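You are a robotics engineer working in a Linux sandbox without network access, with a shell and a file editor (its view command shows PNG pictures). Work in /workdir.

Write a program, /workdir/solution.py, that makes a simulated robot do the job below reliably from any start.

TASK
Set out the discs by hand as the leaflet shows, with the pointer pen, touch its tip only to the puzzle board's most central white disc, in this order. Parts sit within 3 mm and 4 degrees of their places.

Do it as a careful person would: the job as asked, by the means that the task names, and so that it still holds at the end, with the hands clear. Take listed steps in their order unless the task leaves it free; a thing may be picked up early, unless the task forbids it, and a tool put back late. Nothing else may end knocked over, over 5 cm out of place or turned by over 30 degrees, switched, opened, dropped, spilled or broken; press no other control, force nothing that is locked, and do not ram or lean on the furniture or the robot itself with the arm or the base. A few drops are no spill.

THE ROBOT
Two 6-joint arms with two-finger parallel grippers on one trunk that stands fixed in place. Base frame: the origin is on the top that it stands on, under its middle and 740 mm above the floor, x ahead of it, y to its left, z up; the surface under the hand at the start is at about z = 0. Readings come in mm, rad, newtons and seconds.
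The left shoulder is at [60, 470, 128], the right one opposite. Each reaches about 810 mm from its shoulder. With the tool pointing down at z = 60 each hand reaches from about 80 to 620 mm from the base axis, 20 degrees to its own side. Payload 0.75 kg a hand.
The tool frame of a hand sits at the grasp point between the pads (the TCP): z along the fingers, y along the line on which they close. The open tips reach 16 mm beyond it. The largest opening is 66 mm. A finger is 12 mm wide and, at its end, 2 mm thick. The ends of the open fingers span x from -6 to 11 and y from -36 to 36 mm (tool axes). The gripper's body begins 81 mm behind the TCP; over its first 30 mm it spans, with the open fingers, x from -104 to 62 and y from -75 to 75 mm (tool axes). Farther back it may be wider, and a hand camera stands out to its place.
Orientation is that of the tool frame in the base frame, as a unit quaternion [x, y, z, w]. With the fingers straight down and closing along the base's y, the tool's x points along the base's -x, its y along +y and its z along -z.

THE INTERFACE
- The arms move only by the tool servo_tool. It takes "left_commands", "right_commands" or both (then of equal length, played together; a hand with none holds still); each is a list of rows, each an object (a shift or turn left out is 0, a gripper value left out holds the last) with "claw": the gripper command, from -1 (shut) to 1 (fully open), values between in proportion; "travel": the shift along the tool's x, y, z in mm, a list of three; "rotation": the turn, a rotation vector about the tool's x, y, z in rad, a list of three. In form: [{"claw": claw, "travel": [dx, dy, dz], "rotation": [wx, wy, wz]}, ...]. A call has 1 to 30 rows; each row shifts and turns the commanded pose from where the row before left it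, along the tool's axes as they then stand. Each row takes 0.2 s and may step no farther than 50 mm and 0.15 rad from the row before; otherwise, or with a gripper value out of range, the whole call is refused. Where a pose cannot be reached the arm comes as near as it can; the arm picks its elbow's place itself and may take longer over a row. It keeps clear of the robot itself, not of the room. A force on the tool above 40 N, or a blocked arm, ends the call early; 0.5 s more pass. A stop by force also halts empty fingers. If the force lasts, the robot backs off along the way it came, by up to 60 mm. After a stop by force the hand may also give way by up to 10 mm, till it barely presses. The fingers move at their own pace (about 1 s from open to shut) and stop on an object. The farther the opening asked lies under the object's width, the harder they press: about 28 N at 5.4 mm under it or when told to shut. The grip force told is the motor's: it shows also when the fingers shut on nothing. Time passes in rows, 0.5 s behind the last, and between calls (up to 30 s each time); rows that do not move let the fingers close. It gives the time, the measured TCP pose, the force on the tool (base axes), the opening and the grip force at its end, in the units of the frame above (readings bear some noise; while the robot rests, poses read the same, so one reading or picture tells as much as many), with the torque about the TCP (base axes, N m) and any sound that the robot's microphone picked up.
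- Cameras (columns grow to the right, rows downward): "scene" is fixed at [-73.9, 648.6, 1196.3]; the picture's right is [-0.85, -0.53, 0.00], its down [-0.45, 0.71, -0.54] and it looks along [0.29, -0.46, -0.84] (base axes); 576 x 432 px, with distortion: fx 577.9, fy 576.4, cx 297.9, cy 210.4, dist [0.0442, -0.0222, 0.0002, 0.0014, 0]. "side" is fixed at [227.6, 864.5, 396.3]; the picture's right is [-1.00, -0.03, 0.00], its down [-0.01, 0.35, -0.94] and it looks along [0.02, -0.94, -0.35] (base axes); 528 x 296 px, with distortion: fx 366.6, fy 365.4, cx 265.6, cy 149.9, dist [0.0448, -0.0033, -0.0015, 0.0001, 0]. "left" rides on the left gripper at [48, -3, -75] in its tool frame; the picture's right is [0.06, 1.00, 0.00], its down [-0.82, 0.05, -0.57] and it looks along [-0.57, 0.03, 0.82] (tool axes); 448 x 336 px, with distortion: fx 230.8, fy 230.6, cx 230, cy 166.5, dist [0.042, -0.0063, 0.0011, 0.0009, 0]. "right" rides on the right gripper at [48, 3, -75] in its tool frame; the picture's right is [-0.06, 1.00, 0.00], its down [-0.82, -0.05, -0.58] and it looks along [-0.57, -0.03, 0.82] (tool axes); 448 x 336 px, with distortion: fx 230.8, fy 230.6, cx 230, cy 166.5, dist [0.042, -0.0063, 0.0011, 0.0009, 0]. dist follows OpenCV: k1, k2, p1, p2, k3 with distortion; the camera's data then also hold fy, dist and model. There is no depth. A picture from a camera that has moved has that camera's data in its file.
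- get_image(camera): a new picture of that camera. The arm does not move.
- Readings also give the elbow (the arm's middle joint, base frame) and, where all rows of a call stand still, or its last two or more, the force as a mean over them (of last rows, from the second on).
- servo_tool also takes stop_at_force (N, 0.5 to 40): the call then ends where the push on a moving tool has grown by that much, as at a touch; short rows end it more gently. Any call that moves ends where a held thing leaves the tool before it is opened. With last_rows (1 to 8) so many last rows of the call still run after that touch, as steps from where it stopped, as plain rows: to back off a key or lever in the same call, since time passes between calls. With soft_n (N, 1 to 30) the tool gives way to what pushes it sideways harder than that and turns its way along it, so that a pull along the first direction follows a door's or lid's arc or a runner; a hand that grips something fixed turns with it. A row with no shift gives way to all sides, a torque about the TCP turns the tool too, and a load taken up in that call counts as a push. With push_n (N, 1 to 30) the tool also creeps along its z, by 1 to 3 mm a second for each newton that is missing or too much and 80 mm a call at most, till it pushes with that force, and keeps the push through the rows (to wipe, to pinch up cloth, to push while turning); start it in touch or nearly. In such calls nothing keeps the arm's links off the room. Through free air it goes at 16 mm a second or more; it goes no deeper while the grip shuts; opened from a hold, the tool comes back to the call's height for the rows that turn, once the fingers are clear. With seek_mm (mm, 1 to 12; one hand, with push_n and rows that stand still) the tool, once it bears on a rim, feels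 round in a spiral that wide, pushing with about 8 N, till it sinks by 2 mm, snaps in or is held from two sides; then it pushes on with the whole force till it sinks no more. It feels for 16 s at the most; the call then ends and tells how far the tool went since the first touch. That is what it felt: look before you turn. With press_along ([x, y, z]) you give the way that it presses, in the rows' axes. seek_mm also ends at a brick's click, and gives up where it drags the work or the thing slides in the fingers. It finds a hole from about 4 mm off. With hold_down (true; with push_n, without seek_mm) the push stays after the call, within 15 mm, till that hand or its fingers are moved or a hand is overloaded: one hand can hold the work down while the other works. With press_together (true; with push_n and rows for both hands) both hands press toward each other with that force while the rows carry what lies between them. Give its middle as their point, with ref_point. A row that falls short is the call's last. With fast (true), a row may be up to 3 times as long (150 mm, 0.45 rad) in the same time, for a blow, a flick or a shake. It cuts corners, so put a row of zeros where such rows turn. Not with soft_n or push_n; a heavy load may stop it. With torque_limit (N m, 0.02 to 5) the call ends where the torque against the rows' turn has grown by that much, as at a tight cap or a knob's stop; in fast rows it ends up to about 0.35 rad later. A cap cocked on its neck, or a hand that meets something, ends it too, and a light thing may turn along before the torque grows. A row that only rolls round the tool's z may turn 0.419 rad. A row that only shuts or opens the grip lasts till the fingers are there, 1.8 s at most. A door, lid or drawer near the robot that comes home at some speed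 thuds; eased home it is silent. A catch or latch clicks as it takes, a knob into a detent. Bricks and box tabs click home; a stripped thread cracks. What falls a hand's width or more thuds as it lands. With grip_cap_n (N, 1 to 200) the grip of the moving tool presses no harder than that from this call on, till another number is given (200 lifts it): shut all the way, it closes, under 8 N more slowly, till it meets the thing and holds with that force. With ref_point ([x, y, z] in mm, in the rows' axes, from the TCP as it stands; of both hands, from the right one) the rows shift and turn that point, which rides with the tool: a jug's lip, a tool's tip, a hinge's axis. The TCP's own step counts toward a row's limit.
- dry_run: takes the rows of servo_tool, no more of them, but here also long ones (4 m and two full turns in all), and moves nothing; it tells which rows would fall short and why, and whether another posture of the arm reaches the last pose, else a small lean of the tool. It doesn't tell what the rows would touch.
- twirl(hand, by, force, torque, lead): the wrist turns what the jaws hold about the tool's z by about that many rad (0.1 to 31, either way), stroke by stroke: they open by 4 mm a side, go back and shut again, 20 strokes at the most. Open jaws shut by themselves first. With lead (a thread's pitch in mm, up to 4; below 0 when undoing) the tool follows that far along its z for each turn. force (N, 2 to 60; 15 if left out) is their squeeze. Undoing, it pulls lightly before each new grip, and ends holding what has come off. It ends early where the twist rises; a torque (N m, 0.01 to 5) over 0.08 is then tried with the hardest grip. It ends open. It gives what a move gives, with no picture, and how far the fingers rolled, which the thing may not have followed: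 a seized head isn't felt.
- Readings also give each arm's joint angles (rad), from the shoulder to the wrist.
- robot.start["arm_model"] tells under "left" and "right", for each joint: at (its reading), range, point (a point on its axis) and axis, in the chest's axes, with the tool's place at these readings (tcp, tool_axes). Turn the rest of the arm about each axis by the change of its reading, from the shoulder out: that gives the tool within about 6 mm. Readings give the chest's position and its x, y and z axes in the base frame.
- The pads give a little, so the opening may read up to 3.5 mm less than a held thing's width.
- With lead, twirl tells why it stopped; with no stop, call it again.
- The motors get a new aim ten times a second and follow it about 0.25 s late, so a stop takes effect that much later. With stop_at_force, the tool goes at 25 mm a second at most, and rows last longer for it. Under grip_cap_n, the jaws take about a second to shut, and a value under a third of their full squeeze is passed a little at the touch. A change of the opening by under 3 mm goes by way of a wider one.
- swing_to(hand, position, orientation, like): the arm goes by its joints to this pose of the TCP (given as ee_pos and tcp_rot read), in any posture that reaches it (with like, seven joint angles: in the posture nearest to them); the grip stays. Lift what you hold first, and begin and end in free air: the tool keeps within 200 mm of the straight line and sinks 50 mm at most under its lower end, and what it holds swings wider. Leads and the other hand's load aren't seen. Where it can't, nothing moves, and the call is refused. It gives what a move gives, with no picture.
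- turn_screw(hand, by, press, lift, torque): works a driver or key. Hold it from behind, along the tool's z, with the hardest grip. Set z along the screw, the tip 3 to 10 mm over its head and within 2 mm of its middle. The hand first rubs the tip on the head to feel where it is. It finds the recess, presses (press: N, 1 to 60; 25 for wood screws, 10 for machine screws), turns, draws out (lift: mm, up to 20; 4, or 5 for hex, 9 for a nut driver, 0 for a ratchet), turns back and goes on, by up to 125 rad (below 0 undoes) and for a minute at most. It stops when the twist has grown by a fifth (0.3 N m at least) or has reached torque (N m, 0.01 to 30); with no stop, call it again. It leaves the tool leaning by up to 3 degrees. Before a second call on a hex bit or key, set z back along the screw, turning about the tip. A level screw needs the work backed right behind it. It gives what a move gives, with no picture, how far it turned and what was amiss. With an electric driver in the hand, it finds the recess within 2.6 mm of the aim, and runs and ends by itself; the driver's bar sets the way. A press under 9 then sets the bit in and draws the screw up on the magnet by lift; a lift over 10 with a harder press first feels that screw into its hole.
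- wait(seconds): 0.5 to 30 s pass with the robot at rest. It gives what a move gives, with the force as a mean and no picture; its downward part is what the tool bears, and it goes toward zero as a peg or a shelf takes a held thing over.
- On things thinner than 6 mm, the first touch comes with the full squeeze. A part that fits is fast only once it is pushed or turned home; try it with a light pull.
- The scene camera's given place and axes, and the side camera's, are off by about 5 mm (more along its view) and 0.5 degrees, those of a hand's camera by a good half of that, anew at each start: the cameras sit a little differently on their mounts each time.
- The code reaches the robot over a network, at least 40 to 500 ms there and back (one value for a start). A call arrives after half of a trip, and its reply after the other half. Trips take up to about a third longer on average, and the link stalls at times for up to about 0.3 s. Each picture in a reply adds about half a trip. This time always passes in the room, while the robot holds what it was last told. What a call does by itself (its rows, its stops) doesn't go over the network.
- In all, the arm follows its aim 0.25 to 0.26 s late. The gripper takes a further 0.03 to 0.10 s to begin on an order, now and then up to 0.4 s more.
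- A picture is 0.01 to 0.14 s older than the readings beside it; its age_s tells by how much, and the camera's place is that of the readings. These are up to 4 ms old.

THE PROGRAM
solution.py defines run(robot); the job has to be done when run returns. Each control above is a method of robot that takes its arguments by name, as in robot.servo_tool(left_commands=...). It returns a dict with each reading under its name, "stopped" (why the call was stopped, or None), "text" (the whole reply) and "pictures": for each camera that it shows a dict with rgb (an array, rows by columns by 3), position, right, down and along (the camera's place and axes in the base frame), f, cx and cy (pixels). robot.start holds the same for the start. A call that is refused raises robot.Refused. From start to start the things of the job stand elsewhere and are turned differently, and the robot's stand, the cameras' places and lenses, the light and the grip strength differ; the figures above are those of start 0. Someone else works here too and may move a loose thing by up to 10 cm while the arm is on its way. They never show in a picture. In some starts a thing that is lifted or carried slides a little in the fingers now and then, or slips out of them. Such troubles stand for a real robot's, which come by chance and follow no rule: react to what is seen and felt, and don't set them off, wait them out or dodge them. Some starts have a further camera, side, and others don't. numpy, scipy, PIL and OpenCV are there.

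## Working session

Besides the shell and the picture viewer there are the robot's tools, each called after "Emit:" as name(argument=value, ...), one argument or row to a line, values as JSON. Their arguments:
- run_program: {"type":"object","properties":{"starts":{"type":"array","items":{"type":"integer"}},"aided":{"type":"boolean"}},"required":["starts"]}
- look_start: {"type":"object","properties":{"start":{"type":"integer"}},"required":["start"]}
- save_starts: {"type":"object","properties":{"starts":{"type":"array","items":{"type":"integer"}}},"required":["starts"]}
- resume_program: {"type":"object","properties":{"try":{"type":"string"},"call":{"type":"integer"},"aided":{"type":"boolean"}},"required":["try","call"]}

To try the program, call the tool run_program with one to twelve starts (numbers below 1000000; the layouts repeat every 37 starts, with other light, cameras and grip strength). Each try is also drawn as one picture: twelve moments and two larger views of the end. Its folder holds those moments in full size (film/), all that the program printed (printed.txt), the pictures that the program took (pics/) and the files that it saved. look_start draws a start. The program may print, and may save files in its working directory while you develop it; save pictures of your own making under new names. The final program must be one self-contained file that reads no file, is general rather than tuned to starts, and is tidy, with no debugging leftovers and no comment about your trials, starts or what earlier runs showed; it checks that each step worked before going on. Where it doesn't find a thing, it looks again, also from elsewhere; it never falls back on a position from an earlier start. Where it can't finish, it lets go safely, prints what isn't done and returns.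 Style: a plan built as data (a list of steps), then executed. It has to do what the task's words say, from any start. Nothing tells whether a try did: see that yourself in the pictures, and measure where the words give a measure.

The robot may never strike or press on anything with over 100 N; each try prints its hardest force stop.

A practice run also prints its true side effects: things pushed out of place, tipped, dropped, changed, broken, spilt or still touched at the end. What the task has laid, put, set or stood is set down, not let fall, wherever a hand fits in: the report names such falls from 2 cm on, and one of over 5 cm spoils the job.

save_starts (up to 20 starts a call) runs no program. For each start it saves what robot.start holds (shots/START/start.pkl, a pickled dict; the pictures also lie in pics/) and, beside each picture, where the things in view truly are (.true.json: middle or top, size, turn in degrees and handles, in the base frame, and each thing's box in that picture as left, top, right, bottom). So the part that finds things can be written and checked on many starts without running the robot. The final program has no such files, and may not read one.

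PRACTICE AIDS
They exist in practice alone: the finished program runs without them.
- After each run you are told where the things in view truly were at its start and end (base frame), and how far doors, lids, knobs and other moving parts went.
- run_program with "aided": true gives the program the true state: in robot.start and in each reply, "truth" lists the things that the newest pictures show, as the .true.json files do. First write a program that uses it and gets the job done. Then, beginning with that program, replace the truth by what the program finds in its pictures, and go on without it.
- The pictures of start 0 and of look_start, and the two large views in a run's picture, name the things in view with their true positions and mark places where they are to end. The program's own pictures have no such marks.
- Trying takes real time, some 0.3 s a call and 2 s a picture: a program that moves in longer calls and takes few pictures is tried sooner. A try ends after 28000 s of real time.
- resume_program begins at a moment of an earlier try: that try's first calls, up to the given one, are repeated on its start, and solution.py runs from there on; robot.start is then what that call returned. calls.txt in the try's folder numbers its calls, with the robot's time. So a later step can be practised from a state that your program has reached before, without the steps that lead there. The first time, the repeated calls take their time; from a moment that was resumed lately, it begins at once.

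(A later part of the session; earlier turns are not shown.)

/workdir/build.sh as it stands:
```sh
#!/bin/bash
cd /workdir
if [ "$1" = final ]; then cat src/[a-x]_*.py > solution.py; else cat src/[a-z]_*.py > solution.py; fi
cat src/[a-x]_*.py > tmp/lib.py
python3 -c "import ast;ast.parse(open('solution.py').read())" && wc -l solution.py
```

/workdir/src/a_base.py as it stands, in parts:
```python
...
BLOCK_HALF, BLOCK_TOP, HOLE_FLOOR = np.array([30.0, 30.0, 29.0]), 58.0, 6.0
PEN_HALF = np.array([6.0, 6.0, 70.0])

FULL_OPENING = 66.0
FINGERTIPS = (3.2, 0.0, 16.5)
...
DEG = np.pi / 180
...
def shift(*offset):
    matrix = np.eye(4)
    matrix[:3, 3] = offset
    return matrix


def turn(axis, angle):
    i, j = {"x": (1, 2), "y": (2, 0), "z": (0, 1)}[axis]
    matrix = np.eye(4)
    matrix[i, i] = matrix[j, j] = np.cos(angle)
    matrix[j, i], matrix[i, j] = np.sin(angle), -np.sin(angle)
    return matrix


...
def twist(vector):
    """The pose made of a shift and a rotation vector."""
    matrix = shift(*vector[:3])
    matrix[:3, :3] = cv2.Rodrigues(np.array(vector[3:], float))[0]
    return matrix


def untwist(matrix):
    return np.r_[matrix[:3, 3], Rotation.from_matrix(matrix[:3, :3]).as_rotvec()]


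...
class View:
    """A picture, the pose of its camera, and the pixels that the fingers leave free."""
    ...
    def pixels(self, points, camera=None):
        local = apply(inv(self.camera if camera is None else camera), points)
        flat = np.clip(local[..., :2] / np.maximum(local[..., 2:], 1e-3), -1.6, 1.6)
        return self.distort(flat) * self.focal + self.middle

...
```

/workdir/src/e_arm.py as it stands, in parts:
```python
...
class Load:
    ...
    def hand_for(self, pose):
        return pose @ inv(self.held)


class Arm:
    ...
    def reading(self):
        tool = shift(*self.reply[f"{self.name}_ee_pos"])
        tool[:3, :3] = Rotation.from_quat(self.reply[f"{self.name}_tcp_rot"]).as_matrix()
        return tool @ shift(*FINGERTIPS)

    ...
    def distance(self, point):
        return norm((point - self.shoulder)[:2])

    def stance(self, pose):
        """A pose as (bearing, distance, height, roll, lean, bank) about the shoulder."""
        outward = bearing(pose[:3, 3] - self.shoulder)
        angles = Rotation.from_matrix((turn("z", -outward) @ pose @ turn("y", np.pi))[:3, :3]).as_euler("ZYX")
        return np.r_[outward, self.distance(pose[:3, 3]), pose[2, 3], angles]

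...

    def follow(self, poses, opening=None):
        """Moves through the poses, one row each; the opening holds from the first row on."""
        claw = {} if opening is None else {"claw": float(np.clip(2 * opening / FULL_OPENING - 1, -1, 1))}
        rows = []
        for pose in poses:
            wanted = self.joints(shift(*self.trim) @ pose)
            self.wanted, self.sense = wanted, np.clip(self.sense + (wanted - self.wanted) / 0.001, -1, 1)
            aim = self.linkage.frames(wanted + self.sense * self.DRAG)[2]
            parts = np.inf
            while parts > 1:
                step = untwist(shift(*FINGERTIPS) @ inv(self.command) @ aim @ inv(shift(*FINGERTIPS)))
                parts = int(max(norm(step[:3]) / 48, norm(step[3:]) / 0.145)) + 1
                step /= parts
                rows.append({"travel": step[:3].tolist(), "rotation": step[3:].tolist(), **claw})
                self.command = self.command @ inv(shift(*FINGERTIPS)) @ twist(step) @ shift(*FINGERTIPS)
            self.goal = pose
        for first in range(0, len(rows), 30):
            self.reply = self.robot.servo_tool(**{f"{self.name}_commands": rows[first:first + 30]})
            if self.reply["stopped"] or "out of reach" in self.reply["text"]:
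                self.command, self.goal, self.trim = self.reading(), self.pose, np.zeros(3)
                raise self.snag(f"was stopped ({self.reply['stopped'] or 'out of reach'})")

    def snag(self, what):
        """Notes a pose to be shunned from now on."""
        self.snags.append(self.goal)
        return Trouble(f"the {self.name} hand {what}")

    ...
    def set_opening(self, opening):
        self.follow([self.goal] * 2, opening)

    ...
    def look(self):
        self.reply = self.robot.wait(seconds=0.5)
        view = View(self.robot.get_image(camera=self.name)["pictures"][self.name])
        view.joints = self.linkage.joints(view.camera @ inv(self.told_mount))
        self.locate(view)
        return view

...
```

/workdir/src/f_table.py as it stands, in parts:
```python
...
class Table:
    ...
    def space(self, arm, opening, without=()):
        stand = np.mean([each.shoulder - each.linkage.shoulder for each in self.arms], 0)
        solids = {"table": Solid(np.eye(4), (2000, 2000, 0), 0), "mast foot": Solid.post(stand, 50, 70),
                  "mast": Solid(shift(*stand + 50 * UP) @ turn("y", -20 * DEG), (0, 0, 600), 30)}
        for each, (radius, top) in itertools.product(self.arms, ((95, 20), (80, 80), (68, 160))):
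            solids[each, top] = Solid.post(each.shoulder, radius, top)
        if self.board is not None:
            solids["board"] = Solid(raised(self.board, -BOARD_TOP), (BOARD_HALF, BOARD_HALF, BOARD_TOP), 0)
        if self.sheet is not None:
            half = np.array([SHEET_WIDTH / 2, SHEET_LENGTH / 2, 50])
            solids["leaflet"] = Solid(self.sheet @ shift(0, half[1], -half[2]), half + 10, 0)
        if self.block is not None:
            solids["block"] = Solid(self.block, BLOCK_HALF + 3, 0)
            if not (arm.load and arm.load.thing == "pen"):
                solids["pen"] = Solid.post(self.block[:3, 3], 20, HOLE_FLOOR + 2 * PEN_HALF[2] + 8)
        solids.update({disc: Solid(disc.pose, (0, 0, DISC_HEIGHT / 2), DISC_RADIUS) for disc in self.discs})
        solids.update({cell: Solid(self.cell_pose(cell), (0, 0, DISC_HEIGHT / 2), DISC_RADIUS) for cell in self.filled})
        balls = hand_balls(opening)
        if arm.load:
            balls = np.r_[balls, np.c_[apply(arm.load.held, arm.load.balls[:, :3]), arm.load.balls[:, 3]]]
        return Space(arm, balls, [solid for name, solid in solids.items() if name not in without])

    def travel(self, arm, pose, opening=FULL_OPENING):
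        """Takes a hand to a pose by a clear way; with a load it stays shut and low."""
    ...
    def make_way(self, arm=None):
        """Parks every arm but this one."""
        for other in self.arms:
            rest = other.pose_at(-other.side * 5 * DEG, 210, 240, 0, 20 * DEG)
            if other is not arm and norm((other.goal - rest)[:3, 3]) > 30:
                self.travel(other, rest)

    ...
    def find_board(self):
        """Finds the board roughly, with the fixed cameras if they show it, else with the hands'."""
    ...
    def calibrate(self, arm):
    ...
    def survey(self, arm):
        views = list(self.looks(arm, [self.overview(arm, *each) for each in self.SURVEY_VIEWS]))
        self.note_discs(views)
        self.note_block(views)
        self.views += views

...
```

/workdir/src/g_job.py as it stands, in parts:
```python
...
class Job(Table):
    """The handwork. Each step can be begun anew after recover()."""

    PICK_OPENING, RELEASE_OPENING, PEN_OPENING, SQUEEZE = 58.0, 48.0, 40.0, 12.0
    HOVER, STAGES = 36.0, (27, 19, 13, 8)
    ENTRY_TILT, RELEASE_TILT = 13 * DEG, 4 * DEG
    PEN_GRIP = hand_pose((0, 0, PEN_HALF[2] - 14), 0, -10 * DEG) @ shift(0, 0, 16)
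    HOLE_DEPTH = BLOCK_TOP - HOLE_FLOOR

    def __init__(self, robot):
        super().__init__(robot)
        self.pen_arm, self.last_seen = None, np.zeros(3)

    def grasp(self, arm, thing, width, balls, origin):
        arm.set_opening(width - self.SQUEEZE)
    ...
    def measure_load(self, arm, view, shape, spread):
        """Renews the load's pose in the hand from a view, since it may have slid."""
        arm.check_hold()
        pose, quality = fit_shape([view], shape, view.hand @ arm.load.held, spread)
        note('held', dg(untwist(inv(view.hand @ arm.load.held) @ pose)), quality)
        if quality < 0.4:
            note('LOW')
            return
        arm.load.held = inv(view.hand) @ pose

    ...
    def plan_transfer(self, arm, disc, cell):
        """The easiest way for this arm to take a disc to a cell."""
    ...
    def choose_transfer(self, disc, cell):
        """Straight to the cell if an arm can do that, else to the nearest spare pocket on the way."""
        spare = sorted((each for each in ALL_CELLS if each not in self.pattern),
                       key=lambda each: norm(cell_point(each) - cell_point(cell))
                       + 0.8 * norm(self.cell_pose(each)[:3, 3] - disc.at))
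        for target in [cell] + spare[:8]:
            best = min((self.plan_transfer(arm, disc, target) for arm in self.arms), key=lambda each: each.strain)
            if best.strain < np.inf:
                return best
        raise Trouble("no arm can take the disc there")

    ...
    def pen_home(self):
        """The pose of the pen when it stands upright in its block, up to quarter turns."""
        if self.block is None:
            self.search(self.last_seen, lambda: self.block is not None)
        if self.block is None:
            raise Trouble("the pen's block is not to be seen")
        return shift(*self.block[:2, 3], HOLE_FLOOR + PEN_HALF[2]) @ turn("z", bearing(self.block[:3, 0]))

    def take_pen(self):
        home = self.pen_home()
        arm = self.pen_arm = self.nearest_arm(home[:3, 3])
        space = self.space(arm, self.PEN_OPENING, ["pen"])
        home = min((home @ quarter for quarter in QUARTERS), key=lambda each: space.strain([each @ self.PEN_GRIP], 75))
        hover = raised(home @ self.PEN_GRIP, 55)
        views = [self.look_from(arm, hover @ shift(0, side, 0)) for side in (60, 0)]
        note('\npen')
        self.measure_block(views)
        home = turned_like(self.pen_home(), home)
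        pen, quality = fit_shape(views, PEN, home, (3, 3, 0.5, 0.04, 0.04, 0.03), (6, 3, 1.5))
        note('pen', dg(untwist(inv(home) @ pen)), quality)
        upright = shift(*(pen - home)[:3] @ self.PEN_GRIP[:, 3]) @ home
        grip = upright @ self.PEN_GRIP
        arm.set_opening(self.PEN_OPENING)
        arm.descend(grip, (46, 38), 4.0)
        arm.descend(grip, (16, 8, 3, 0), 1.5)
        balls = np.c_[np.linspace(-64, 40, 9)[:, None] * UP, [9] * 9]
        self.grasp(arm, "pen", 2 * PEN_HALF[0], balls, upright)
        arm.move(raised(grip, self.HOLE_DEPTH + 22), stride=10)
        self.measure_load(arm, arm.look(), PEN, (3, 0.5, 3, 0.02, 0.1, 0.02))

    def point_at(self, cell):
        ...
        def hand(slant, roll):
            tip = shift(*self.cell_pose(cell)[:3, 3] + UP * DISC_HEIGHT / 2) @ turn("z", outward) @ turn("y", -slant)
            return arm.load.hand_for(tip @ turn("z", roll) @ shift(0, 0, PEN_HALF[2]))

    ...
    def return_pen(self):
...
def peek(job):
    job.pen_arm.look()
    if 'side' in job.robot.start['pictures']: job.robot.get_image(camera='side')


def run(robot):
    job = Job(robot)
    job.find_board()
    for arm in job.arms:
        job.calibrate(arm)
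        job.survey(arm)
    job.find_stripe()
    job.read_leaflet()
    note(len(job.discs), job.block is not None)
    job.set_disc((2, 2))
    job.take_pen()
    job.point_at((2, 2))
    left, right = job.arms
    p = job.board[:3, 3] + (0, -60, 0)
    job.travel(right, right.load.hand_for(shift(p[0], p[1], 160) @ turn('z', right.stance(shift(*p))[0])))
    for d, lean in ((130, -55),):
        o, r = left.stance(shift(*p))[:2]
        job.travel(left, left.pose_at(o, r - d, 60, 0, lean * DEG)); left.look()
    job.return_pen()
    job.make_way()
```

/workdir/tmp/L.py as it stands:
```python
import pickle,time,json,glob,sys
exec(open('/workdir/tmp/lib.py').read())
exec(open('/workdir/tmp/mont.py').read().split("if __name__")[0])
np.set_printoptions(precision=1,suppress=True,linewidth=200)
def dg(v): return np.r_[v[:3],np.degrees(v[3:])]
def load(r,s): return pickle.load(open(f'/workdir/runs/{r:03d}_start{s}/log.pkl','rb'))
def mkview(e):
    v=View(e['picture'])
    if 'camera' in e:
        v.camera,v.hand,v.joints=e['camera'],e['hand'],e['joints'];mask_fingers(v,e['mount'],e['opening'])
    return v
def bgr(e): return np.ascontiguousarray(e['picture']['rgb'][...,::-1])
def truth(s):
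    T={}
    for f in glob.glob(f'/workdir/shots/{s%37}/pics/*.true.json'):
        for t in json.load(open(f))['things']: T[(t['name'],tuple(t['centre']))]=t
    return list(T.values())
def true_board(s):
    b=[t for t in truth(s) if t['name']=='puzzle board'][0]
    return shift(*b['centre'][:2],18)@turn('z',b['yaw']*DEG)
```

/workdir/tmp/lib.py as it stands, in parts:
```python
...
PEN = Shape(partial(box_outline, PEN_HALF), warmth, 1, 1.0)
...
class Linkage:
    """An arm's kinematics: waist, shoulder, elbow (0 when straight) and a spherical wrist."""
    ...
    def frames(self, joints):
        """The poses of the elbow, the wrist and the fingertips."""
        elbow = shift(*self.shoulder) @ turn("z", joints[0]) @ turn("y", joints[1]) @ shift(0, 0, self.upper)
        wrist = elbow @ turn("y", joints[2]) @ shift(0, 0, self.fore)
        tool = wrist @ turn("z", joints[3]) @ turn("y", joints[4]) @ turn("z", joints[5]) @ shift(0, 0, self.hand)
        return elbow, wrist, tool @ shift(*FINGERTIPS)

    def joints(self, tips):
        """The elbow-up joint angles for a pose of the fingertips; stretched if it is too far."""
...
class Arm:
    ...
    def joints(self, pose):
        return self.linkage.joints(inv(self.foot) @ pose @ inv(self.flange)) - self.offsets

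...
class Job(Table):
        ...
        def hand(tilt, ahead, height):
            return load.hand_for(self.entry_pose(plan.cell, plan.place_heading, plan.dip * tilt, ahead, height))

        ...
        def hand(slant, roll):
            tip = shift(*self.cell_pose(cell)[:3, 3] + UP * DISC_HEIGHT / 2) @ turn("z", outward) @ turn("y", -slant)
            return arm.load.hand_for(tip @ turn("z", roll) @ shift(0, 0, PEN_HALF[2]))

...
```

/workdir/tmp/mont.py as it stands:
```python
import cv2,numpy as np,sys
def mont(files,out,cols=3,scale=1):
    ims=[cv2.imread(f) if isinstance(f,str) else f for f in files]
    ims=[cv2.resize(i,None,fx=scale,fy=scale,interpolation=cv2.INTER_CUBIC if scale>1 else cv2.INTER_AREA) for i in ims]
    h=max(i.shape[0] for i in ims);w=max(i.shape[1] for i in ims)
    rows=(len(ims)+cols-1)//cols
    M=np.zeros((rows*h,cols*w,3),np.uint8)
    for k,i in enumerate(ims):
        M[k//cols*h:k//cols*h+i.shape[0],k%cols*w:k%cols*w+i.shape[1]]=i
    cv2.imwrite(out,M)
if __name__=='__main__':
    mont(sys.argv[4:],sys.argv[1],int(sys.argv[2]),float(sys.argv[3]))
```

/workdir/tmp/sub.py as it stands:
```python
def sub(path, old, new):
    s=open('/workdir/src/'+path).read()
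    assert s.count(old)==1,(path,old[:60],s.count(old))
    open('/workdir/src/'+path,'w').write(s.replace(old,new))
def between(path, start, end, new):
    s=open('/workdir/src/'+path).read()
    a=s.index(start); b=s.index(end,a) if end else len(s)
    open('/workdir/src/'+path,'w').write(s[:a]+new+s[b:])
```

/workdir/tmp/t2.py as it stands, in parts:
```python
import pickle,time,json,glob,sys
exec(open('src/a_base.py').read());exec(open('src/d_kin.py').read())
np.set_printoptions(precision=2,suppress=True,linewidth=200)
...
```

```bash
cd /workdir && cat runs/012_start0/notes.txt; python3 - <<'E'
exec(open('/workdir/tmp/L.py').read())
D=load(12,0)
E=[e for e in D['log'] if e['kind'] in('look','fixed')][-8:]
ims=[]
for e in E:
    print(e['n'],e.get('by'),[ (t['centre'],t.get('tilt'),t.get('foot_top_z')) for t in (e['truth'] or []) if t['name']=='pointer pen'] if isinstance(e['truth'],list) else e['truth'].keys())
    im=bgr(e)
    if e['kind']=='fixed':
        px=View(e['picture']).pixels(np.array([372,100,50.])).astype(int)
        im=cv2.resize(im[px[1]-33:px[1]+33,px[0]-44:px[0]+44],(448,336),interpolation=cv2.INTER_CUBIC)
    ims.append(im)
mont(ims,'tmp/m.png',3)
E
```

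```text
7 True | 
c3 left 3.87 [-20.0 0.0 0.0] 1 477 | see [-0.2 -1.3 0.6] 1.00 | d [-3.2 0.2 -0.7] | d [-1.9 1.0 -1.0] | d [-0.2 2.6 -3.1] | d [1.0 -1.0 3.3] | grip 38.40 | board [-0.1 -0.0 0.1 0.0 0.1 0.0] | held [2.2 0.1 5.8 -0.0 -1.4 0.0] 1.06 | d [0.3 -0.1 0.8] | level [1.4 -0.7 -4.3] | seat [0.7 0.4 0.2 0.3 -0.7] | 
pen | block [-0.5 -0.2 -0.1 0.0 0.0 -0.2] 0.74 | pen [-2.0 -1.6 0.3 3.0 -0.8 0.5] 0.57 | d [-0.6 0.8 -0.0] | d [0.0 0.0 -0.4] | grip 12.00 | held [-1.4 0.7 0.3 0.2 1.6 -0.3] 0.58 | 
point [20.0 0.0] | board [0.2 -0.5 -0.2 -0.1 -0.1 0.0] | d [1.1 -0.5 -3.2] | -4 6.02 [-0.3 1.2 1.5] | -2 4.64 [0.1 0.5 1.0] | 0 3.11 [0.5 -0.1 1.0] | 2 1.21 [-0.6 0.3 2.2] | 4 -0.97 [-0.2 1.5 2.3] | 6 -1.06 [0.6 2.2 4.9] | 8 -1.43 [0.3 1.7 7.8]
133 take_pen/look_from [([336.0, -285.0, 76.0], 2, [6.0, 146.0])]
136 take_pen/look_from [([336.0, -285.0, 76.0], 2, [6.0, 146.0])]
147 _run_code/take_pen [([334.0, -285.0, 151.0], 2, [80.0, 221.0])]
150 point_at/look_over_board [([363.0, 85.0, 121.0], 22, [54.0, 188.0])]
152 point_at/peek [([363.0, 85.0, 121.0], 22, [54.0, 188.0])]
153 None [([363.0, 85.0, 121.0], 22, [54.0, 188.0])]
166 point_at/peek [([367.0, 87.0, 90.0], 23, [23.0, 157.0])]
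167 None [([367.0, 87.0, 90.0], 23, [23.0, 157.0])]
```

View /workdir/tmp/m.png

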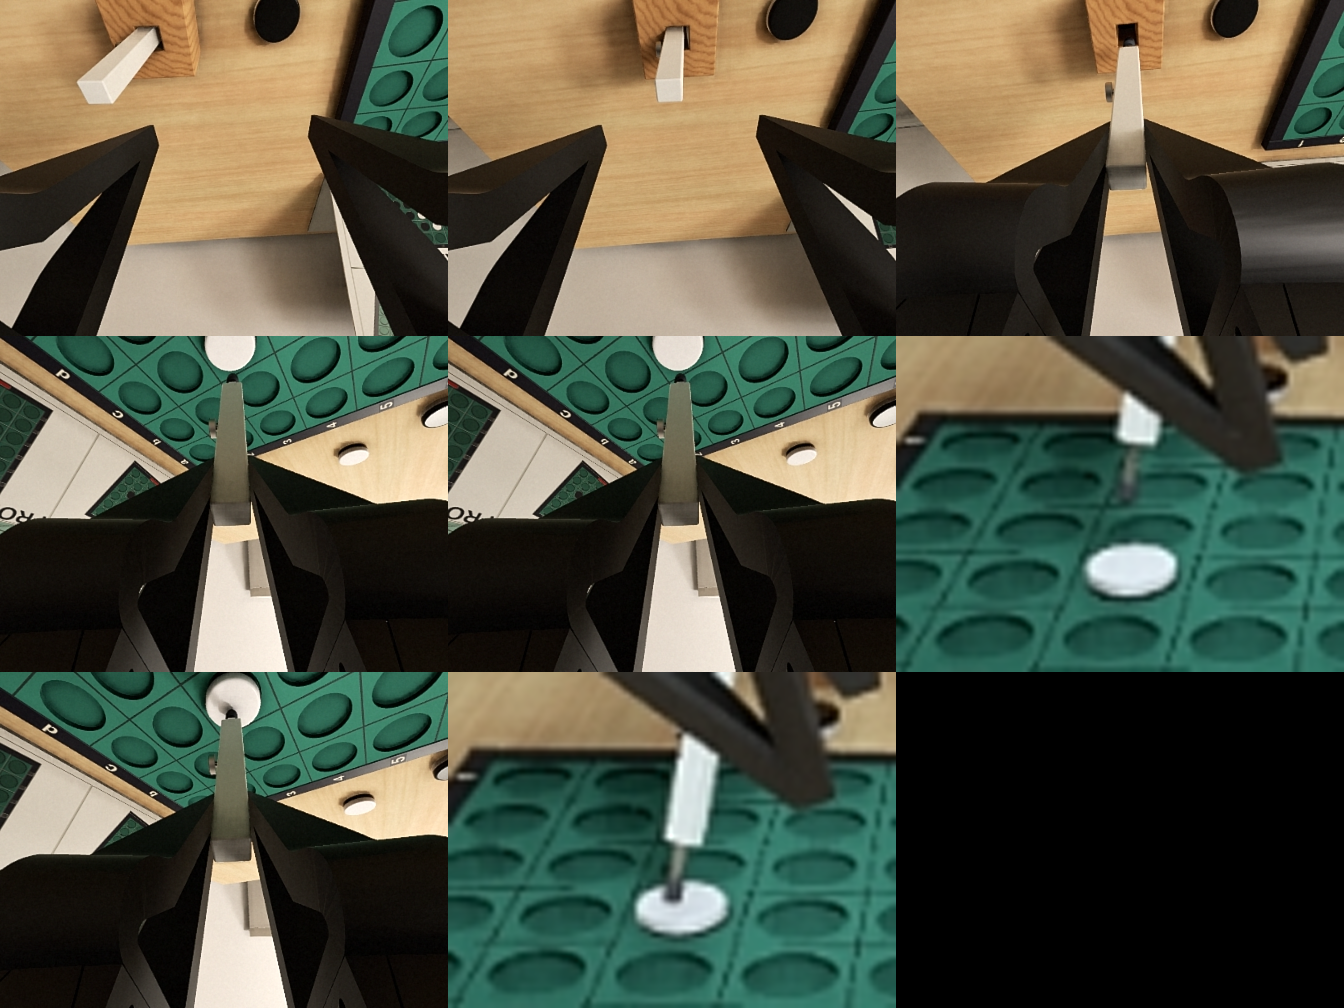

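```bash
cd /workdir && python3 - <<'E'
exec(open('/workdir/tmp/L.py').read())
D=load(12,0)
for e in D['log']:
    if e['kind']=='move' and 'pick' in e['by']:
        print(e['n'],e['by'][-22:],e['goal'][:3,3],(e['pose']-e['goal'])[:3,3],e['trim'],e['reply'][e['arm']+'_ft_force'])
e=[e for e in D['log'] if e['kind']=='look' and e['n']==147][0]
v=mkview(e);print(v.hand[:3,3],np.degrees(np.arccos(-v.hand[2,2])))
e2=[e for e in D['log'] if e['kind']=='look' and e['n']==166][0]
mont([bgr(e)[10:210,170:290],bgr(e2)[0:200,170:290]],'tmp/m.png',2,4)
E
```

```text
95 c/pick/make_way/travel [ 256.2 -456.5  240. ] [0.9 1.5 0.8] [0. 0. 0.] [-1.7, 0.5, -2.2]
97 set_disc/pick/travel [ 244.3 -145.2   41.2] [-4.2  1.  -3.3] [0. 0. 0.] [-3.3, 9.9, -0.4]
100 set_disc/pick/descend [ 244.1 -146.5   31.8] [-3.9  1.6 -4. ] [0. 0. 0.] [-2.0, 4.3, 0.6]
101 set_disc/pick/descend [ 244.1 -146.5   21.8] [ 3.2 -0.2  0.7] [ 3.1 -1.3  3.2] [-1.2, -0.2, 2.3]
102 set_disc/pick/descend [ 244.1 -146.5   31.8] [ 0.4  1.8 -7.6] [ 0.6 -1.1  2.7] [0.5, -0.6, -2.6]
103 set_disc/pick/descend [ 244.1 -146.5   21.8] [ 1.9 -1.   1. ] [ 0.6 -1.1  2.7] [0.3, -0.9, 0.9]
104 set_disc/pick/descend [ 244.1 -146.5   13.8] [ 0.   2.9 -8.8] [-1.  -0.4  1.9] [2.0, -5.9, -0.4]
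105 set_disc/pick/descend [ 244.1 -146.5    9.8] [0.9 0.1 7.2] [-1.  -2.7  9. ] [-3.2, 9.5, 0.5]
106 set_disc/pick/descend [ 244.1 -146.5    6.5] [ 0.2 -2.6  3.1] [-1.8 -2.7  3.2] [1.2, -1.0, 1.7]
107 set_disc/pick/descend [ 244.1 -146.5   13.8] [-0.1 -0.1 -3.6] [-1.9 -0.7  0.8] [-0.6, 2.1, -2.9]
108 set_disc/pick/descend [ 244.1 -146.5    9.8] [-0.2 -1.  -2.8] [-1.9 -0.7  0.8] [1.6, -2.3, 0.9]
109 set_disc/pick/descend [ 244.1 -146.5    6.5] [-1.   1.  -3.3] [-1.7  0.1  3.1] [3.8, -8.0, 0.9]
110 pick/grasp/set_opening [ 244.1 -146.5    6.5] [-0.8 -0.9  2.3] [-0.9 -0.6  5.7] [-1.9, 7.1, -0.5]
111 set_disc/pick [ 244.1 -146.5   41.8] [-0.8  2.2 -3.7] [-0.9 -0.6  5.7] [0.0, -0.1, -2.6]
[ 321.8 -286.7  191.1] 9.898919077824821
```

View /workdir/tmp/m.png

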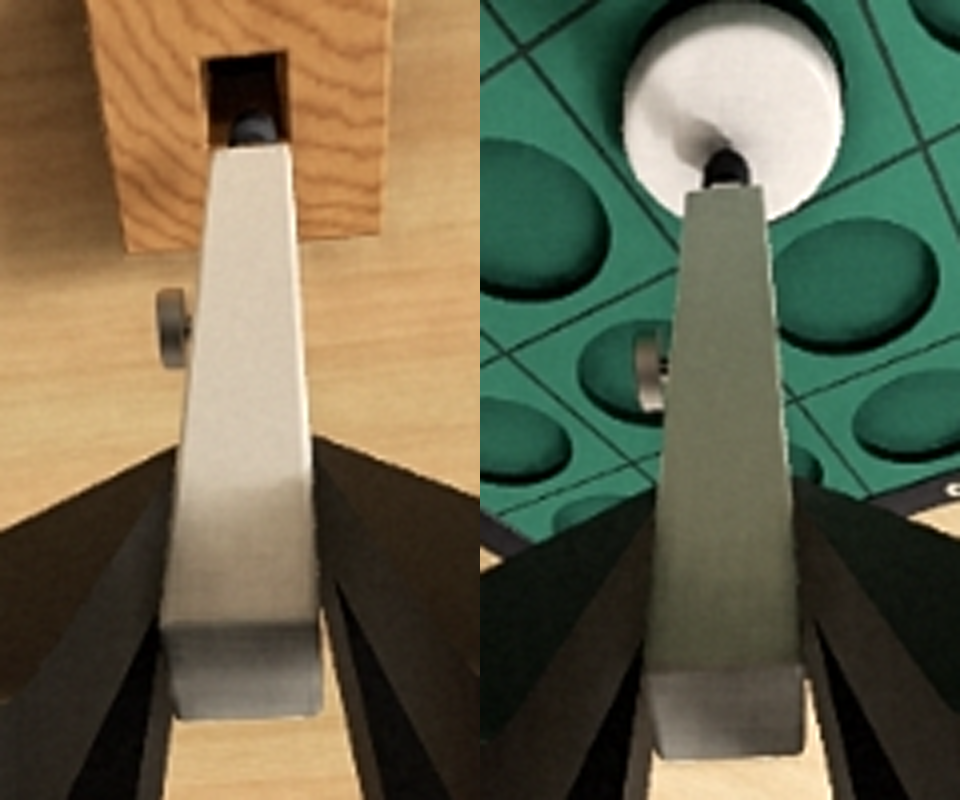

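```bash
cd /workdir && cat > tmp/jl.py <<'E'
exec(open('/workdir/tmp/L.py').read())
def rows(r,s):
    D=load(r,s);prev={}
    for e in D['log']:
        if e['kind']!='move':continue
        a=e['arm'];L=Linkage(D['start']['arm_model'][a],D['start']['chest position'])
        t=shift(*e['reply'][a+'_ee_pos']);t[:3,:3]=Rotation.from_quat(e['reply'][a+'_tcp_rot']).as_matrix()
        q=L.joints(t@shift(*FINGERTIPS));c=L.joints(e['command'])
        if a in prev: yield e,c,q,c-prev[a][0],q-prev[a][1]
        prev[a]=(c,q)
if __name__=='__main__':
    r,s,lo,hi=map(int,sys.argv[1:])
    for e,c,q,dc,dq in rows(r,s):
        if lo<=e['n']<=hi:print(e['n'],'dc',(dc*1e3).round()[:5],'dq',(dq*1e3).round()[:5],'lag',((c-q)*1e3).round()[:5])
E
python3 tmp/jl.py 12 0 100 111; python3 tmp/jl.py 12 0 154 165
```

```text
100 dc [ -1.  13.  23.   2. -26.] dq [  1.  14.   5.  -3. -17.] lag [-0.  8.  0.  1. -6.]
101 dc [ 12.  18. -11.  -3.  -6.] dq [  9.  20. -19.   0.  -7.] lag [ 3.  5.  8. -2. -6.]
102 dc [-12. -30. -26.   8.  27.] dq [-5. -4. -1.  7. 17.] lag [ -4. -20. -17.  -1.   4.]
103 dc [ -0.  24.  38.  -0. -34.] dq [  0.   4.   1.   2. -18.] lag [ -4.   0.  20.  -4. -12.]
104 dc [ -2.  -0.  30.   2. -30.] dq [ -2.   2.  54.   2. -46.] lag [-5. -2. -4. -3.  4.]
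105 dc [ -1.  11. -47.   1.  26.] dq [ -0.   2. -43.   0.  36.] lag [-6.  7. -8. -3. -6.]
106 dc [ -1.   6.  34.   0. -30.] dq [ -2.  10.   8.  -1. -26.] lag [ -5.   4.  18.  -1. -10.]
107 dc [  4. -34.  -2.  -2.   8.] dq [-0.  1. -8.  3. 21.] lag [ -1. -31.  24.  -6. -23.]
108 dc [ -0.  22.  23.  -0. -16.] dq [  0.   0.  12.  -3. -19.] lag [ -1. -10.  35.  -3. -21.]
109 dc [  4. -21.  10.  -2.  -6.] dq [  0.  -4.  19.  -1. -11.] lag [  2. -27.  25.  -4. -16.]
110 dc [  3.  21. -31.  -2.  18.] dq [  0.  -2. -13.  -3.   8.] lag [ 5. -4.  7. -3. -6.]
111 dc [  0. -40. -76.   1.  98.] dq [  0. -19. -66.   4. 100.] lag [  5. -26.  -3.  -6.  -9.]
154 dc [  1. -10.  49.  -2. -35.] dq [  0.   1.  30.   1. -34.] lag [  1. -16.  17.  12. -12.]
155 dc [ 0. -5. 10. -0. -9.] dq [  0.  -1.  12.   2. -14.] lag [  1. -20.  15.  10.  -7.]
156 dc [ -3.  -1.  18.   2. -16.] dq [  0.  -0.  25.  -1. -14.] lag [ -2. -21.   8.  12.  -9.]
157 dc [-3. 18. -6.  1. -1.] dq [ 1. -0. -5.  2. -3.] lag [-6. -2.  7. 12. -6.]
158 dc [ -5.   2.  18.   1. -20.] dq [ -4.   1.  16.   2. -17.] lag [-7. -1. 10. 11. -9.]
159 dc [ 0.  1.  6. -0. -6.] dq [-1.  0.  5.  1. -8.] lag [-6. -0. 10. 10. -7.]
160 dc [ 0.  1.  5. -0. -6.] dq [ 1.  4. -3. -5.  1.] lag [ -7.  -4.  18.  15. -15.]
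161 dc [ 0.  1.  5. -0. -6.] dq [-1.  2.  3.  0. -5.] lag [ -7.  -5.  20.  15. -16.]
162 dc [ 0.  1.  5. -0. -6.] dq [-1.  3.  3.  3. -7.] lag [ -6.  -7.  23.  13. -15.]
163 dc [ 0.  1.  5. -0. -6.] dq [ 0. -0.  2. -1. -6.] lag [ -6.  -6.  26.  13. -15.]
164 dc [ 0.  1.  5. -0. -6.] dq [-1. -1.  5.  4. -8.] lag [ -5.  -4.  27.  10. -13.]
```

```bash
cd /workdir && python3 - <<'E'
exec(open('/workdir/tmp/sub.py').read())
sub('a_base.py','PEN_HALF = np.array([6.0, 6.0, 70.0])','''# The pen's frame lies in the middle of its square body, with the tip toward -z.
PEN_HALF, PEN_TIP = np.array([6.0, 6.0, 57.0]), 83.0''')
sub('f_table.py','HOLE_FLOOR + 2 * PEN_HALF[2] + 8','HOLE_FLOOR + PEN_TIP + PEN_HALF[2] + 8')
sub('g_job.py','HOLE_FLOOR + PEN_HALF[2])','HOLE_FLOOR + PEN_TIP)')
sub('g_job.py','shift(0, 0, PEN_HALF[2]))','shift(0, 0, PEN_TIP))')
sub('g_job.py','np.linspace(-64, 40, 9)','np.linspace(6 - PEN_TIP, 30, 9)')
sub('g_job.py','0, -10 * DEG) @ shift(0, 0, 16)','0, -3 * DEG) @ shift(0, 0, 16)')
sub('g_job.py','''            best = min((self.plan_transfer(arm, disc, target) for arm in self.arms), key=lambda each: each.strain)
''','''            best = min((self.plan_transfer(arm, disc, target) for arm in self.arms),
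                       key=lambda plan: plan.strain + plan.arm.distance(disc.at) / 150)
''')
between('e_arm.py','    def follow(','    def snag(','''    def send(self, steps, opening):
        """Plays steps (shift and turn) as rows; the opening holds from the first row on."""
        claw = {} if opening is None else {"claw": 2 * opening / FULL_OPENING - 1}
        rows = [{"travel": step[:3].tolist(), "rotation": step[3:].tolist(), **claw} for step in steps]
        for first in range(0, len(rows), 30):
            self.reply = self.robot.servo_tool(**{f"{self.name}_commands": rows[first:first + 30]})
            if self.reply["stopped"] or "out of reach" in self.reply["text"]:
                self.command, self.goal, self.trim = self.reading(), self.pose, np.zeros(3)
                raise self.snag(f"was stopped ({self.reply['stopped'] or 'out of reach'})")

    def follow(self, poses, opening=None):
        """Moves through the poses, one row each where a row can go that far."""
        steps = []
        for pose in poses:
            wanted = self.joints(shift(*self.trim) @ pose)
            self.wanted, self.sense = wanted, np.clip(self.sense + (wanted - self.wanted) / 0.001, -1, 1)
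            aim = self.linkage.frames(wanted + self.sense * self.DRAG)[2]
            parts = np.inf
            while parts > 1:
                step = untwist(shift(*FINGERTIPS) @ inv(self.command) @ aim @ inv(shift(*FINGERTIPS)))
                parts = int(max(norm(step[:3]) / 48, norm(step[3:]) / 0.145)) + 1
                steps.append(step / parts)
                self.command = self.command @ inv(shift(*FINGERTIPS)) @ twist(steps[-1]) @ shift(*FINGERTIPS)
            self.goal = pose
        self.send(steps, opening)

''')
sub('e_arm.py','self.follow([self.goal] * 2, opening)','self.send(np.zeros((2, 6)), opening)')
sub('g_job.py','''        if quality < 0.4:
''','''        if quality < 0.4 or shape is PEN:
''')
between('g_job.py','def run(robot):',None,'''def run(robot):
    job = Job(robot)
    job.find_board()
    for arm in job.arms[1:]:
        job.calibrate(arm)
        job.survey(arm)
    job.take_pen()
    job.travel(arm, arm.load.hand_for(shift(*job.board[:2, 3], 150) @ turn('z', arm.stance(job.board)[0]) @ shift(-70, 0, 0) @ turn('y', -0.2)))
    arm.look()
    job.return_pen()
    job.make_way()
''')
sub('g_job.py',"""    if 'side' in job.robot.start['pictures']: job.robot.get_image(camera='side')
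""","")
E
./build.sh
```

```text
1453 solution.py
```

Emit:
run_program(
  starts=[15,30,18,9,13,35],
  aided=true,
)

```text
start 15: the program ran to its end; ended at 139 s after 88 calls; force stops 0; side effects: none; picture: runs/013_start15/film.png
truly, at the start (base frame, mm): puzzle board middle [285.0, 9.0, 9.0], turned -92.0 degrees; puzzle disc middle [84.0, -238.0, 7.0], turned -62.0 degrees; puzzle disc middle [152.0, 295.0, 7.0], turned -78.0 degrees; puzzle disc middle [296.0, 349.0, 7.0], turned -121.0 degrees; puzzle disc middle [74.0, -335.0, 7.0], turned -84.0 degrees; puzzle disc middle [290.0, 259.0, 7.0], turned -95.0 degrees; puzzle disc middle [317.0, -277.0, 7.0], turned -29.0 degrees; puzzle disc middle [64.0, 313.0, 7.0], turned -71.0 degrees; pointer pen middle [289.0, -379.0, 76.0], turned -66.0 degrees; pen block middle [288.0, -374.0, 29.0], turned -66.0 degrees; leaflet middle [617.0, -122.0, 133.0], turned -89.0 degrees
truly, at the end (base frame, mm): puzzle board middle [285.0, 9.0, 9.0], turned -92.0 degrees; puzzle disc middle [84.0, -238.0, 7.0], turned -62.0 degrees; puzzle disc middle [152.0, 295.0, 7.0], turned -78.0 degrees; puzzle disc middle [296.0, 349.0, 7.0], turned -121.0 degrees; puzzle disc middle [74.0, -335.0, 7.0], turned -84.0 degrees; puzzle disc middle [290.0, 259.0, 7.0], turned -95.0 degrees; puzzle disc middle [317.0, -277.0, 7.0], turned -29.0 degrees; puzzle disc middle [64.0, 313.0, 7.0], turned -71.0 degrees; pointer pen middle [290.0, -379.0, 75.0], turned -65.0 degrees; pen block middle [284.0, -375.0, 29.0], turned -65.0 degrees
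calls 88 cpu 5

start 30: the program ran to its end; ended at 117 s after 88 calls; force stops 0; side effects: none; picture: runs/013_start30/film.png
truly, at the start (base frame, mm): puzzle board middle [395.0, -20.0, 9.0], turned -90.0 degrees; puzzle disc middle [149.0, -175.0, 7.0], turned -89.0 degrees; puzzle disc middle [209.0, 264.0, 7.0], turned -81.0 degrees; puzzle disc middle [434.0, 339.0, 7.0], turned -90.0 degrees; puzzle disc middle [220.0, -257.0, 7.0], turned 149.0 degrees; puzzle disc middle [367.0, 210.0, 7.0], turned 139.0 degrees; puzzle disc middle [424.0, -292.0, 7.0], turned -130.0 degrees; puzzle disc middle [330.0, 316.0, 7.0], turned -106.0 degrees; pointer pen middle [529.0, -351.0, 76.0], turned -75.0 degrees; pen block middle [529.0, -345.0, 29.0], turned -75.0 degrees; leaflet middle [698.0, 41.0, 133.0], turned -90.0 degrees
truly, at the end (base frame, mm): puzzle board middle [395.0, -20.0, 9.0], turned -90.0 degrees; puzzle disc middle [149.0, -175.0, 7.0], turned -89.0 degrees; puzzle disc middle [209.0, 264.0, 7.0], turned -81.0 degrees; puzzle disc middle [434.0, 339.0, 7.0], turned -90.0 degrees; puzzle disc middle [220.0, -257.0, 7.0], turned 149.0 degrees; puzzle disc middle [367.0, 210.0, 7.0], turned 139.0 degrees; puzzle disc middle [424.0, -292.0, 7.0], turned -130.0 degrees; puzzle disc middle [330.0, 316.0, 7.0], turned -106.0 degrees; pointer pen middle [532.0, -347.0, 76.0], turned -75.0 degrees; pen block middle [530.0, -348.0, 29.0], turned -75.0 degrees
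calls 88 cpu 5

start 18: the program ran to its end; ended at 140 s after 88 calls; force stops 0; side effects: none; picture: runs/013_start18/film.png
truly, at the start (base frame, mm): puzzle board middle [343.0, 86.0, 9.0], turned -89.0 degrees; puzzle disc middle [170.0, -161.0, 7.0], turned -78.0 degrees; puzzle disc middle [304.0, 340.0, 7.0], turned 1.0 degrees; puzzle disc middle [345.0, 464.0, 7.0], turned -128.0 degrees; puzzle disc middle [91.0, -272.0, 7.0], turned -21.0 degrees; puzzle disc middle [442.0, 347.0, 7.0], turned 44.0 degrees; puzzle disc middle [312.0, -167.0, 7.0], turned 178.0 degrees; puzzle disc middle [36.0, 336.0, 7.0], turned 164.0 degrees; pointer pen middle [227.0, -247.0, 76.0], turned -87.0 degrees; pen block middle [229.0, -242.0, 29.0], turned -87.0 degrees; leaflet middle [662.0, 94.0, 133.0], turned -87.0 degrees
truly, at the end (base frame, mm): puzzle board middle [343.0, 86.0, 9.0], turned -89.0 degrees; puzzle disc middle [170.0, -161.0, 7.0], turned -78.0 degrees; puzzle disc middle [304.0, 340.0, 7.0], turned 1.0 degrees; puzzle disc middle [345.0, 464.0, 7.0], turned -128.0 degrees; puzzle disc middle [91.0, -272.0, 7.0], turned -21.0 degrees; puzzle disc middle [442.0, 347.0, 7.0], turned 44.0 degrees; puzzle disc middle [312.0, -167.0, 7.0], turned 178.0 degrees; puzzle disc middle [36.0, 336.0, 7.0], turned 164.0 degrees; pointer pen middle [225.0, -250.0, 76.0], turned -87.0 degrees; pen block middle [228.0, -244.0, 29.0], turned -87.0 degrees
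calls 88 cpu 5

start 9: the program ran to its end; ended at 118 s after 88 calls; force stops 0; side effects: none; picture: runs/013_start9/film.png
truly, at the start (base frame, mm): puzzle board middle [359.0, 60.0, 9.0], turned -92.0 degrees; puzzle disc middle [174.0, -190.0, 7.0], turned -54.0 degrees; puzzle disc middle [120.0, 269.0, 7.0], turned 100.0 degrees; puzzle disc middle [387.0, 414.0, 7.0], turned -62.0 degrees; puzzle disc middle [122.0, -295.0, 7.0], turned 104.0 degrees; puzzle disc middle [452.0, 285.0, 7.0], turned 5.0 degrees; puzzle disc middle [287.0, -200.0, 7.0], turned -162.0 degrees; puzzle disc middle [180.0, 387.0, 7.0], turned -161.0 degrees; pointer pen middle [392.0, -349.0, 76.0], turned -121.0 degrees; pen block middle [396.0, -346.0, 29.0], turned -121.0 degrees; leaflet middle [685.0, 32.0, 133.0], turned -83.0 degrees
truly, at the end (base frame, mm): puzzle board middle [359.0, 60.0, 9.0], turned -92.0 degrees; puzzle disc middle [174.0, -190.0, 7.0], turned -54.0 degrees; puzzle disc middle [120.0, 269.0, 7.0], turned 100.0 degrees; puzzle disc middle [387.0, 414.0, 7.0], turned -62.0 degrees; puzzle disc middle [122.0, -295.0, 7.0], turned 104.0 degrees; puzzle disc middle [452.0, 285.0, 7.0], turned 5.0 degrees; puzzle disc middle [287.0, -200.0, 7.0], turned -162.0 degrees; puzzle disc middle [180.0, 387.0, 7.0], turned -161.0 degrees; pointer pen middle [395.0, -348.0, 76.0], turned -121.0 degrees; pen block middle [395.0, -347.0, 29.0], turned -121.0 degrees
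calls 88 cpu 6

start 13: the program ran to its end; ended at 82 s after 54 calls; force stops 0; side effects: none; picture: runs/013_start13/film.png
truly, at the start (base frame, mm): puzzle board middle [356.0, 90.0, 9.0], turned -91.0 degrees; puzzle disc middle [277.0, -189.0, 7.0], turned -67.0 degrees; puzzle disc middle [129.0, 288.0, 7.0], turned -110.0 degrees; puzzle disc middle [340.0, 418.0, 7.0], turned -77.0 degrees; puzzle disc middle [221.0, -311.0, 7.0], turned -52.0 degrees; puzzle disc middle [481.0, 341.0, 7.0], turned -119.0 degrees; puzzle disc middle [355.0, -185.0, 7.0], turned -148.0 degrees; puzzle disc middle [258.0, 344.0, 7.0], turned -87.0 degrees; pointer pen middle [497.0, -292.0, 76.0], turned -69.0 degrees; pen block middle [496.0, -287.0, 29.0], turned -69.0 degrees; leaflet middle [718.0, 30.0, 133.0], turned -91.0 degrees
truly, at the end (base frame, mm): puzzle board middle [356.0, 90.0, 9.0], turned -91.0 degrees; puzzle disc middle [277.0, -189.0, 7.0], turned -67.0 degrees; puzzle disc middle [129.0, 288.0, 7.0], turned -110.0 degrees; puzzle disc middle [340.0, 418.0, 7.0], turned -77.0 degrees; puzzle disc middle [221.0, -311.0, 7.0], turned -52.0 degrees; puzzle disc middle [481.0, 341.0, 7.0], turned -119.0 degrees; puzzle disc middle [355.0, -185.0, 7.0], turned -148.0 degrees; puzzle disc middle [258.0, 344.0, 7.0], turned -87.0 degrees; pointer pen middle [497.0, -292.0, 76.0], turned -69.0 degrees; pen block middle [496.0, -287.0, 29.0], turned -69.0 degrees; leaflet middle [718.0, 30.0, 133.0], turned -91.0 degrees
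Traceback (most recent call last):
  File "solution.py", line 1443, in run
    _run(spy)
  File "solution.py", line 1393, in run
    job.take_pen()
  File "solution.py", line 1324, in take_pen
    self.measure_block(views)
  File "solution.py", line 1306, in measure_block
    raise Trouble("the pen's block is no longer where it stood")
<run_path>.Trouble: the pen's block is no longer where it stood
calls 54 cpu 4

start 35: the program ran to its end; ended at 113 s after 92 calls; force stops 0; side effects: none; picture: runs/013_start35/film.png
truly, at the start (base frame, mm): puzzle board middle [245.0, -80.0, 9.0], turned -89.0 degrees; puzzle disc middle [-3.0, -248.0, 7.0], turned -106.0 degrees; puzzle disc middle [156.0, 162.0, 7.0], turned -137.0 degrees; puzzle disc middle [224.0, 234.0, 7.0], turned -69.0 degrees; puzzle disc middle [208.0, -469.0, 7.0], turned 163.0 degrees; puzzle disc middle [235.0, 152.0, 7.0], turned -7.0 degrees; puzzle disc middle [218.0, -318.0, 7.0], turned 17.0 degrees; puzzle disc middle [28.0, 156.0, 7.0], turned 117.0 degrees; pointer pen middle [281.0, -435.0, 76.0], turned -83.0 degrees; pen block middle [282.0, -430.0, 29.0], turned -83.0 degrees; leaflet middle [560.0, -111.0, 133.0], turned -94.0 degrees
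truly, at the end (base frame, mm): puzzle board middle [245.0, -80.0, 9.0], turned -89.0 degrees; puzzle disc middle [-3.0, -248.0, 7.0], turned -106.0 degrees; puzzle disc middle [156.0, 162.0, 7.0], turned -137.0 degrees; puzzle disc middle [224.0, 234.0, 7.0], turned -69.0 degrees; puzzle disc middle [208.0, -469.0, 7.0], turned 163.0 degrees; puzzle disc middle [235.0, 152.0, 7.0], turned -7.0 degrees; puzzle disc middle [218.0, -318.0, 7.0], turned 17.0 degrees; puzzle disc middle [28.0, 156.0, 7.0], turned 117.0 degrees; pointer pen middle [284.0, -435.0, 76.0], turned -83.0 degrees; pen block middle [281.0, -430.0, 29.0], turned -83.0 degrees
calls 92 cpu 5
```

```bash
cd /workdir && for s in 15 30 18 9 13 35; do cat runs/013_start$s/notes.txt | tr -d '\n|' ; echo; done; python3 - <<'E'
exec(open('/workdir/tmp/L.py').read())
ims=[]
for s in (15,30,18,9,13,35):
    D=load(13,s)
    E=[e for e in D['log'] if e['kind']=='look'][15:]
    row=[bgr(e)[0:210,140:320] for e in E]
    ims+=(row+[row[0]*0]*7)[:7]
mont(ims,'tmp/m.png',7)
E
```

```text
pen  block [-0.4 -1.4 -0.4 0.0 0.0 0.9] 0.82  pen [-0.1 -5.0 0.4 0.0 -3.3 -0.4] 0.60  d [-0.1 0.5 1.2]  d [0.1 0.1 0.3]  grip 12.10  held [0.9 0.6 -1.4 1.0 -1.4 -0.1] 0.26  LOW  back  block [-0.5 -0.8 -0.2 0.0 0.0 0.7] 0.86  held [0.4 0.6 -0.6 1.9 -1.8 0.0] 0.50  LOW  d [-0.8 -0.0 -2.0]  d [-0.4 0.2 -0.2]
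pen  block [-0.8 -0.2 -0.5 0.0 0.0 -0.4] 0.78  pen [0.1 -4.9 0.3 0.2 -3.1 -0.3] 0.66  d [-0.7 -0.7 -1.8]  d [-0.1 0.5 0.1]  grip 12.10  held [-1.3 0.6 -0.3 2.0 0.4 0.2] 0.83  LOW  back  block [-0.2 -3.0 -0.0 0.0 0.0 -0.1] 0.76  held [-1.4 0.5 0.1 1.7 0.1 0.3] 0.86  LOW  d [0.8 -0.2 0.4]  d [0.3 -0.1 -1.8]
pen  block [0.1 0.6 -0.3 0.0 0.0 0.4] 0.83  pen [-1.3 0.2 0.4 -3.1 -4.0 -0.8] 0.52  d [-0.6 0.0 1.4]  d [-0.2 -0.5 -0.8]  grip 10.80  held [-0.4 -0.1 -0.6 -0.9 5.6 0.2] 0.50  LOW  back  block [-0.7 -1.9 -0.1 0.0 0.0 0.5] 0.84  held [1.0 0.1 0.3 -0.6 -2.5 -0.0] 0.62  LOW  d [0.2 -0.6 -1.0]  d [0.2 0.1 -0.5]
pen  block [-0.4 -0.0 -0.4 0.0 0.0 -0.0] 0.67  pen [-2.0 1.0 0.5 -2.6 -2.8 -0.5] 0.55  d [0.3 -0.7 0.0]  d [-0.1 0.2 0.6]  grip 11.00  held [-0.1 0.2 -0.9 0.2 -1.8 -0.1] 0.81  LOW  back  block [-0.1 -0.0 -0.2 0.0 0.0 0.6] 0.72  held [-1.2 0.3 -3.2 0.3 -0.0 -0.1] 0.74  LOW  d [0.2 -0.5 0.3]  d [-0.9 -0.3 -4.1]
pen  block [-1.1 0.5 -0.2 0.0 0.0 -0.4] 0.45
pen  block [-0.1 0.4 -0.3 0.0 0.0 -0.1] 0.62  pen [-0.5 -4.8 0.3 0.3 -3.0 -0.6] 0.61  d [0.3 -0.5 2.1]  d [-0.4 0.4 -0.3]  grip 11.80  held [-2.3 0.5 -0.5 0.7 -0.7 -0.3] 0.82  LOW  back  block [-0.7 -0.8 -0.1 0.0 0.0 0.3] 0.68  held [-2.0 0.3 -0.4 -0.0 -2.2 -0.2] 0.88  LOW  d [-1.2 -0.5 0.2]  d [-0.1 -0.2 0.7]  d [-2.5 -0.9 -4.4]
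```

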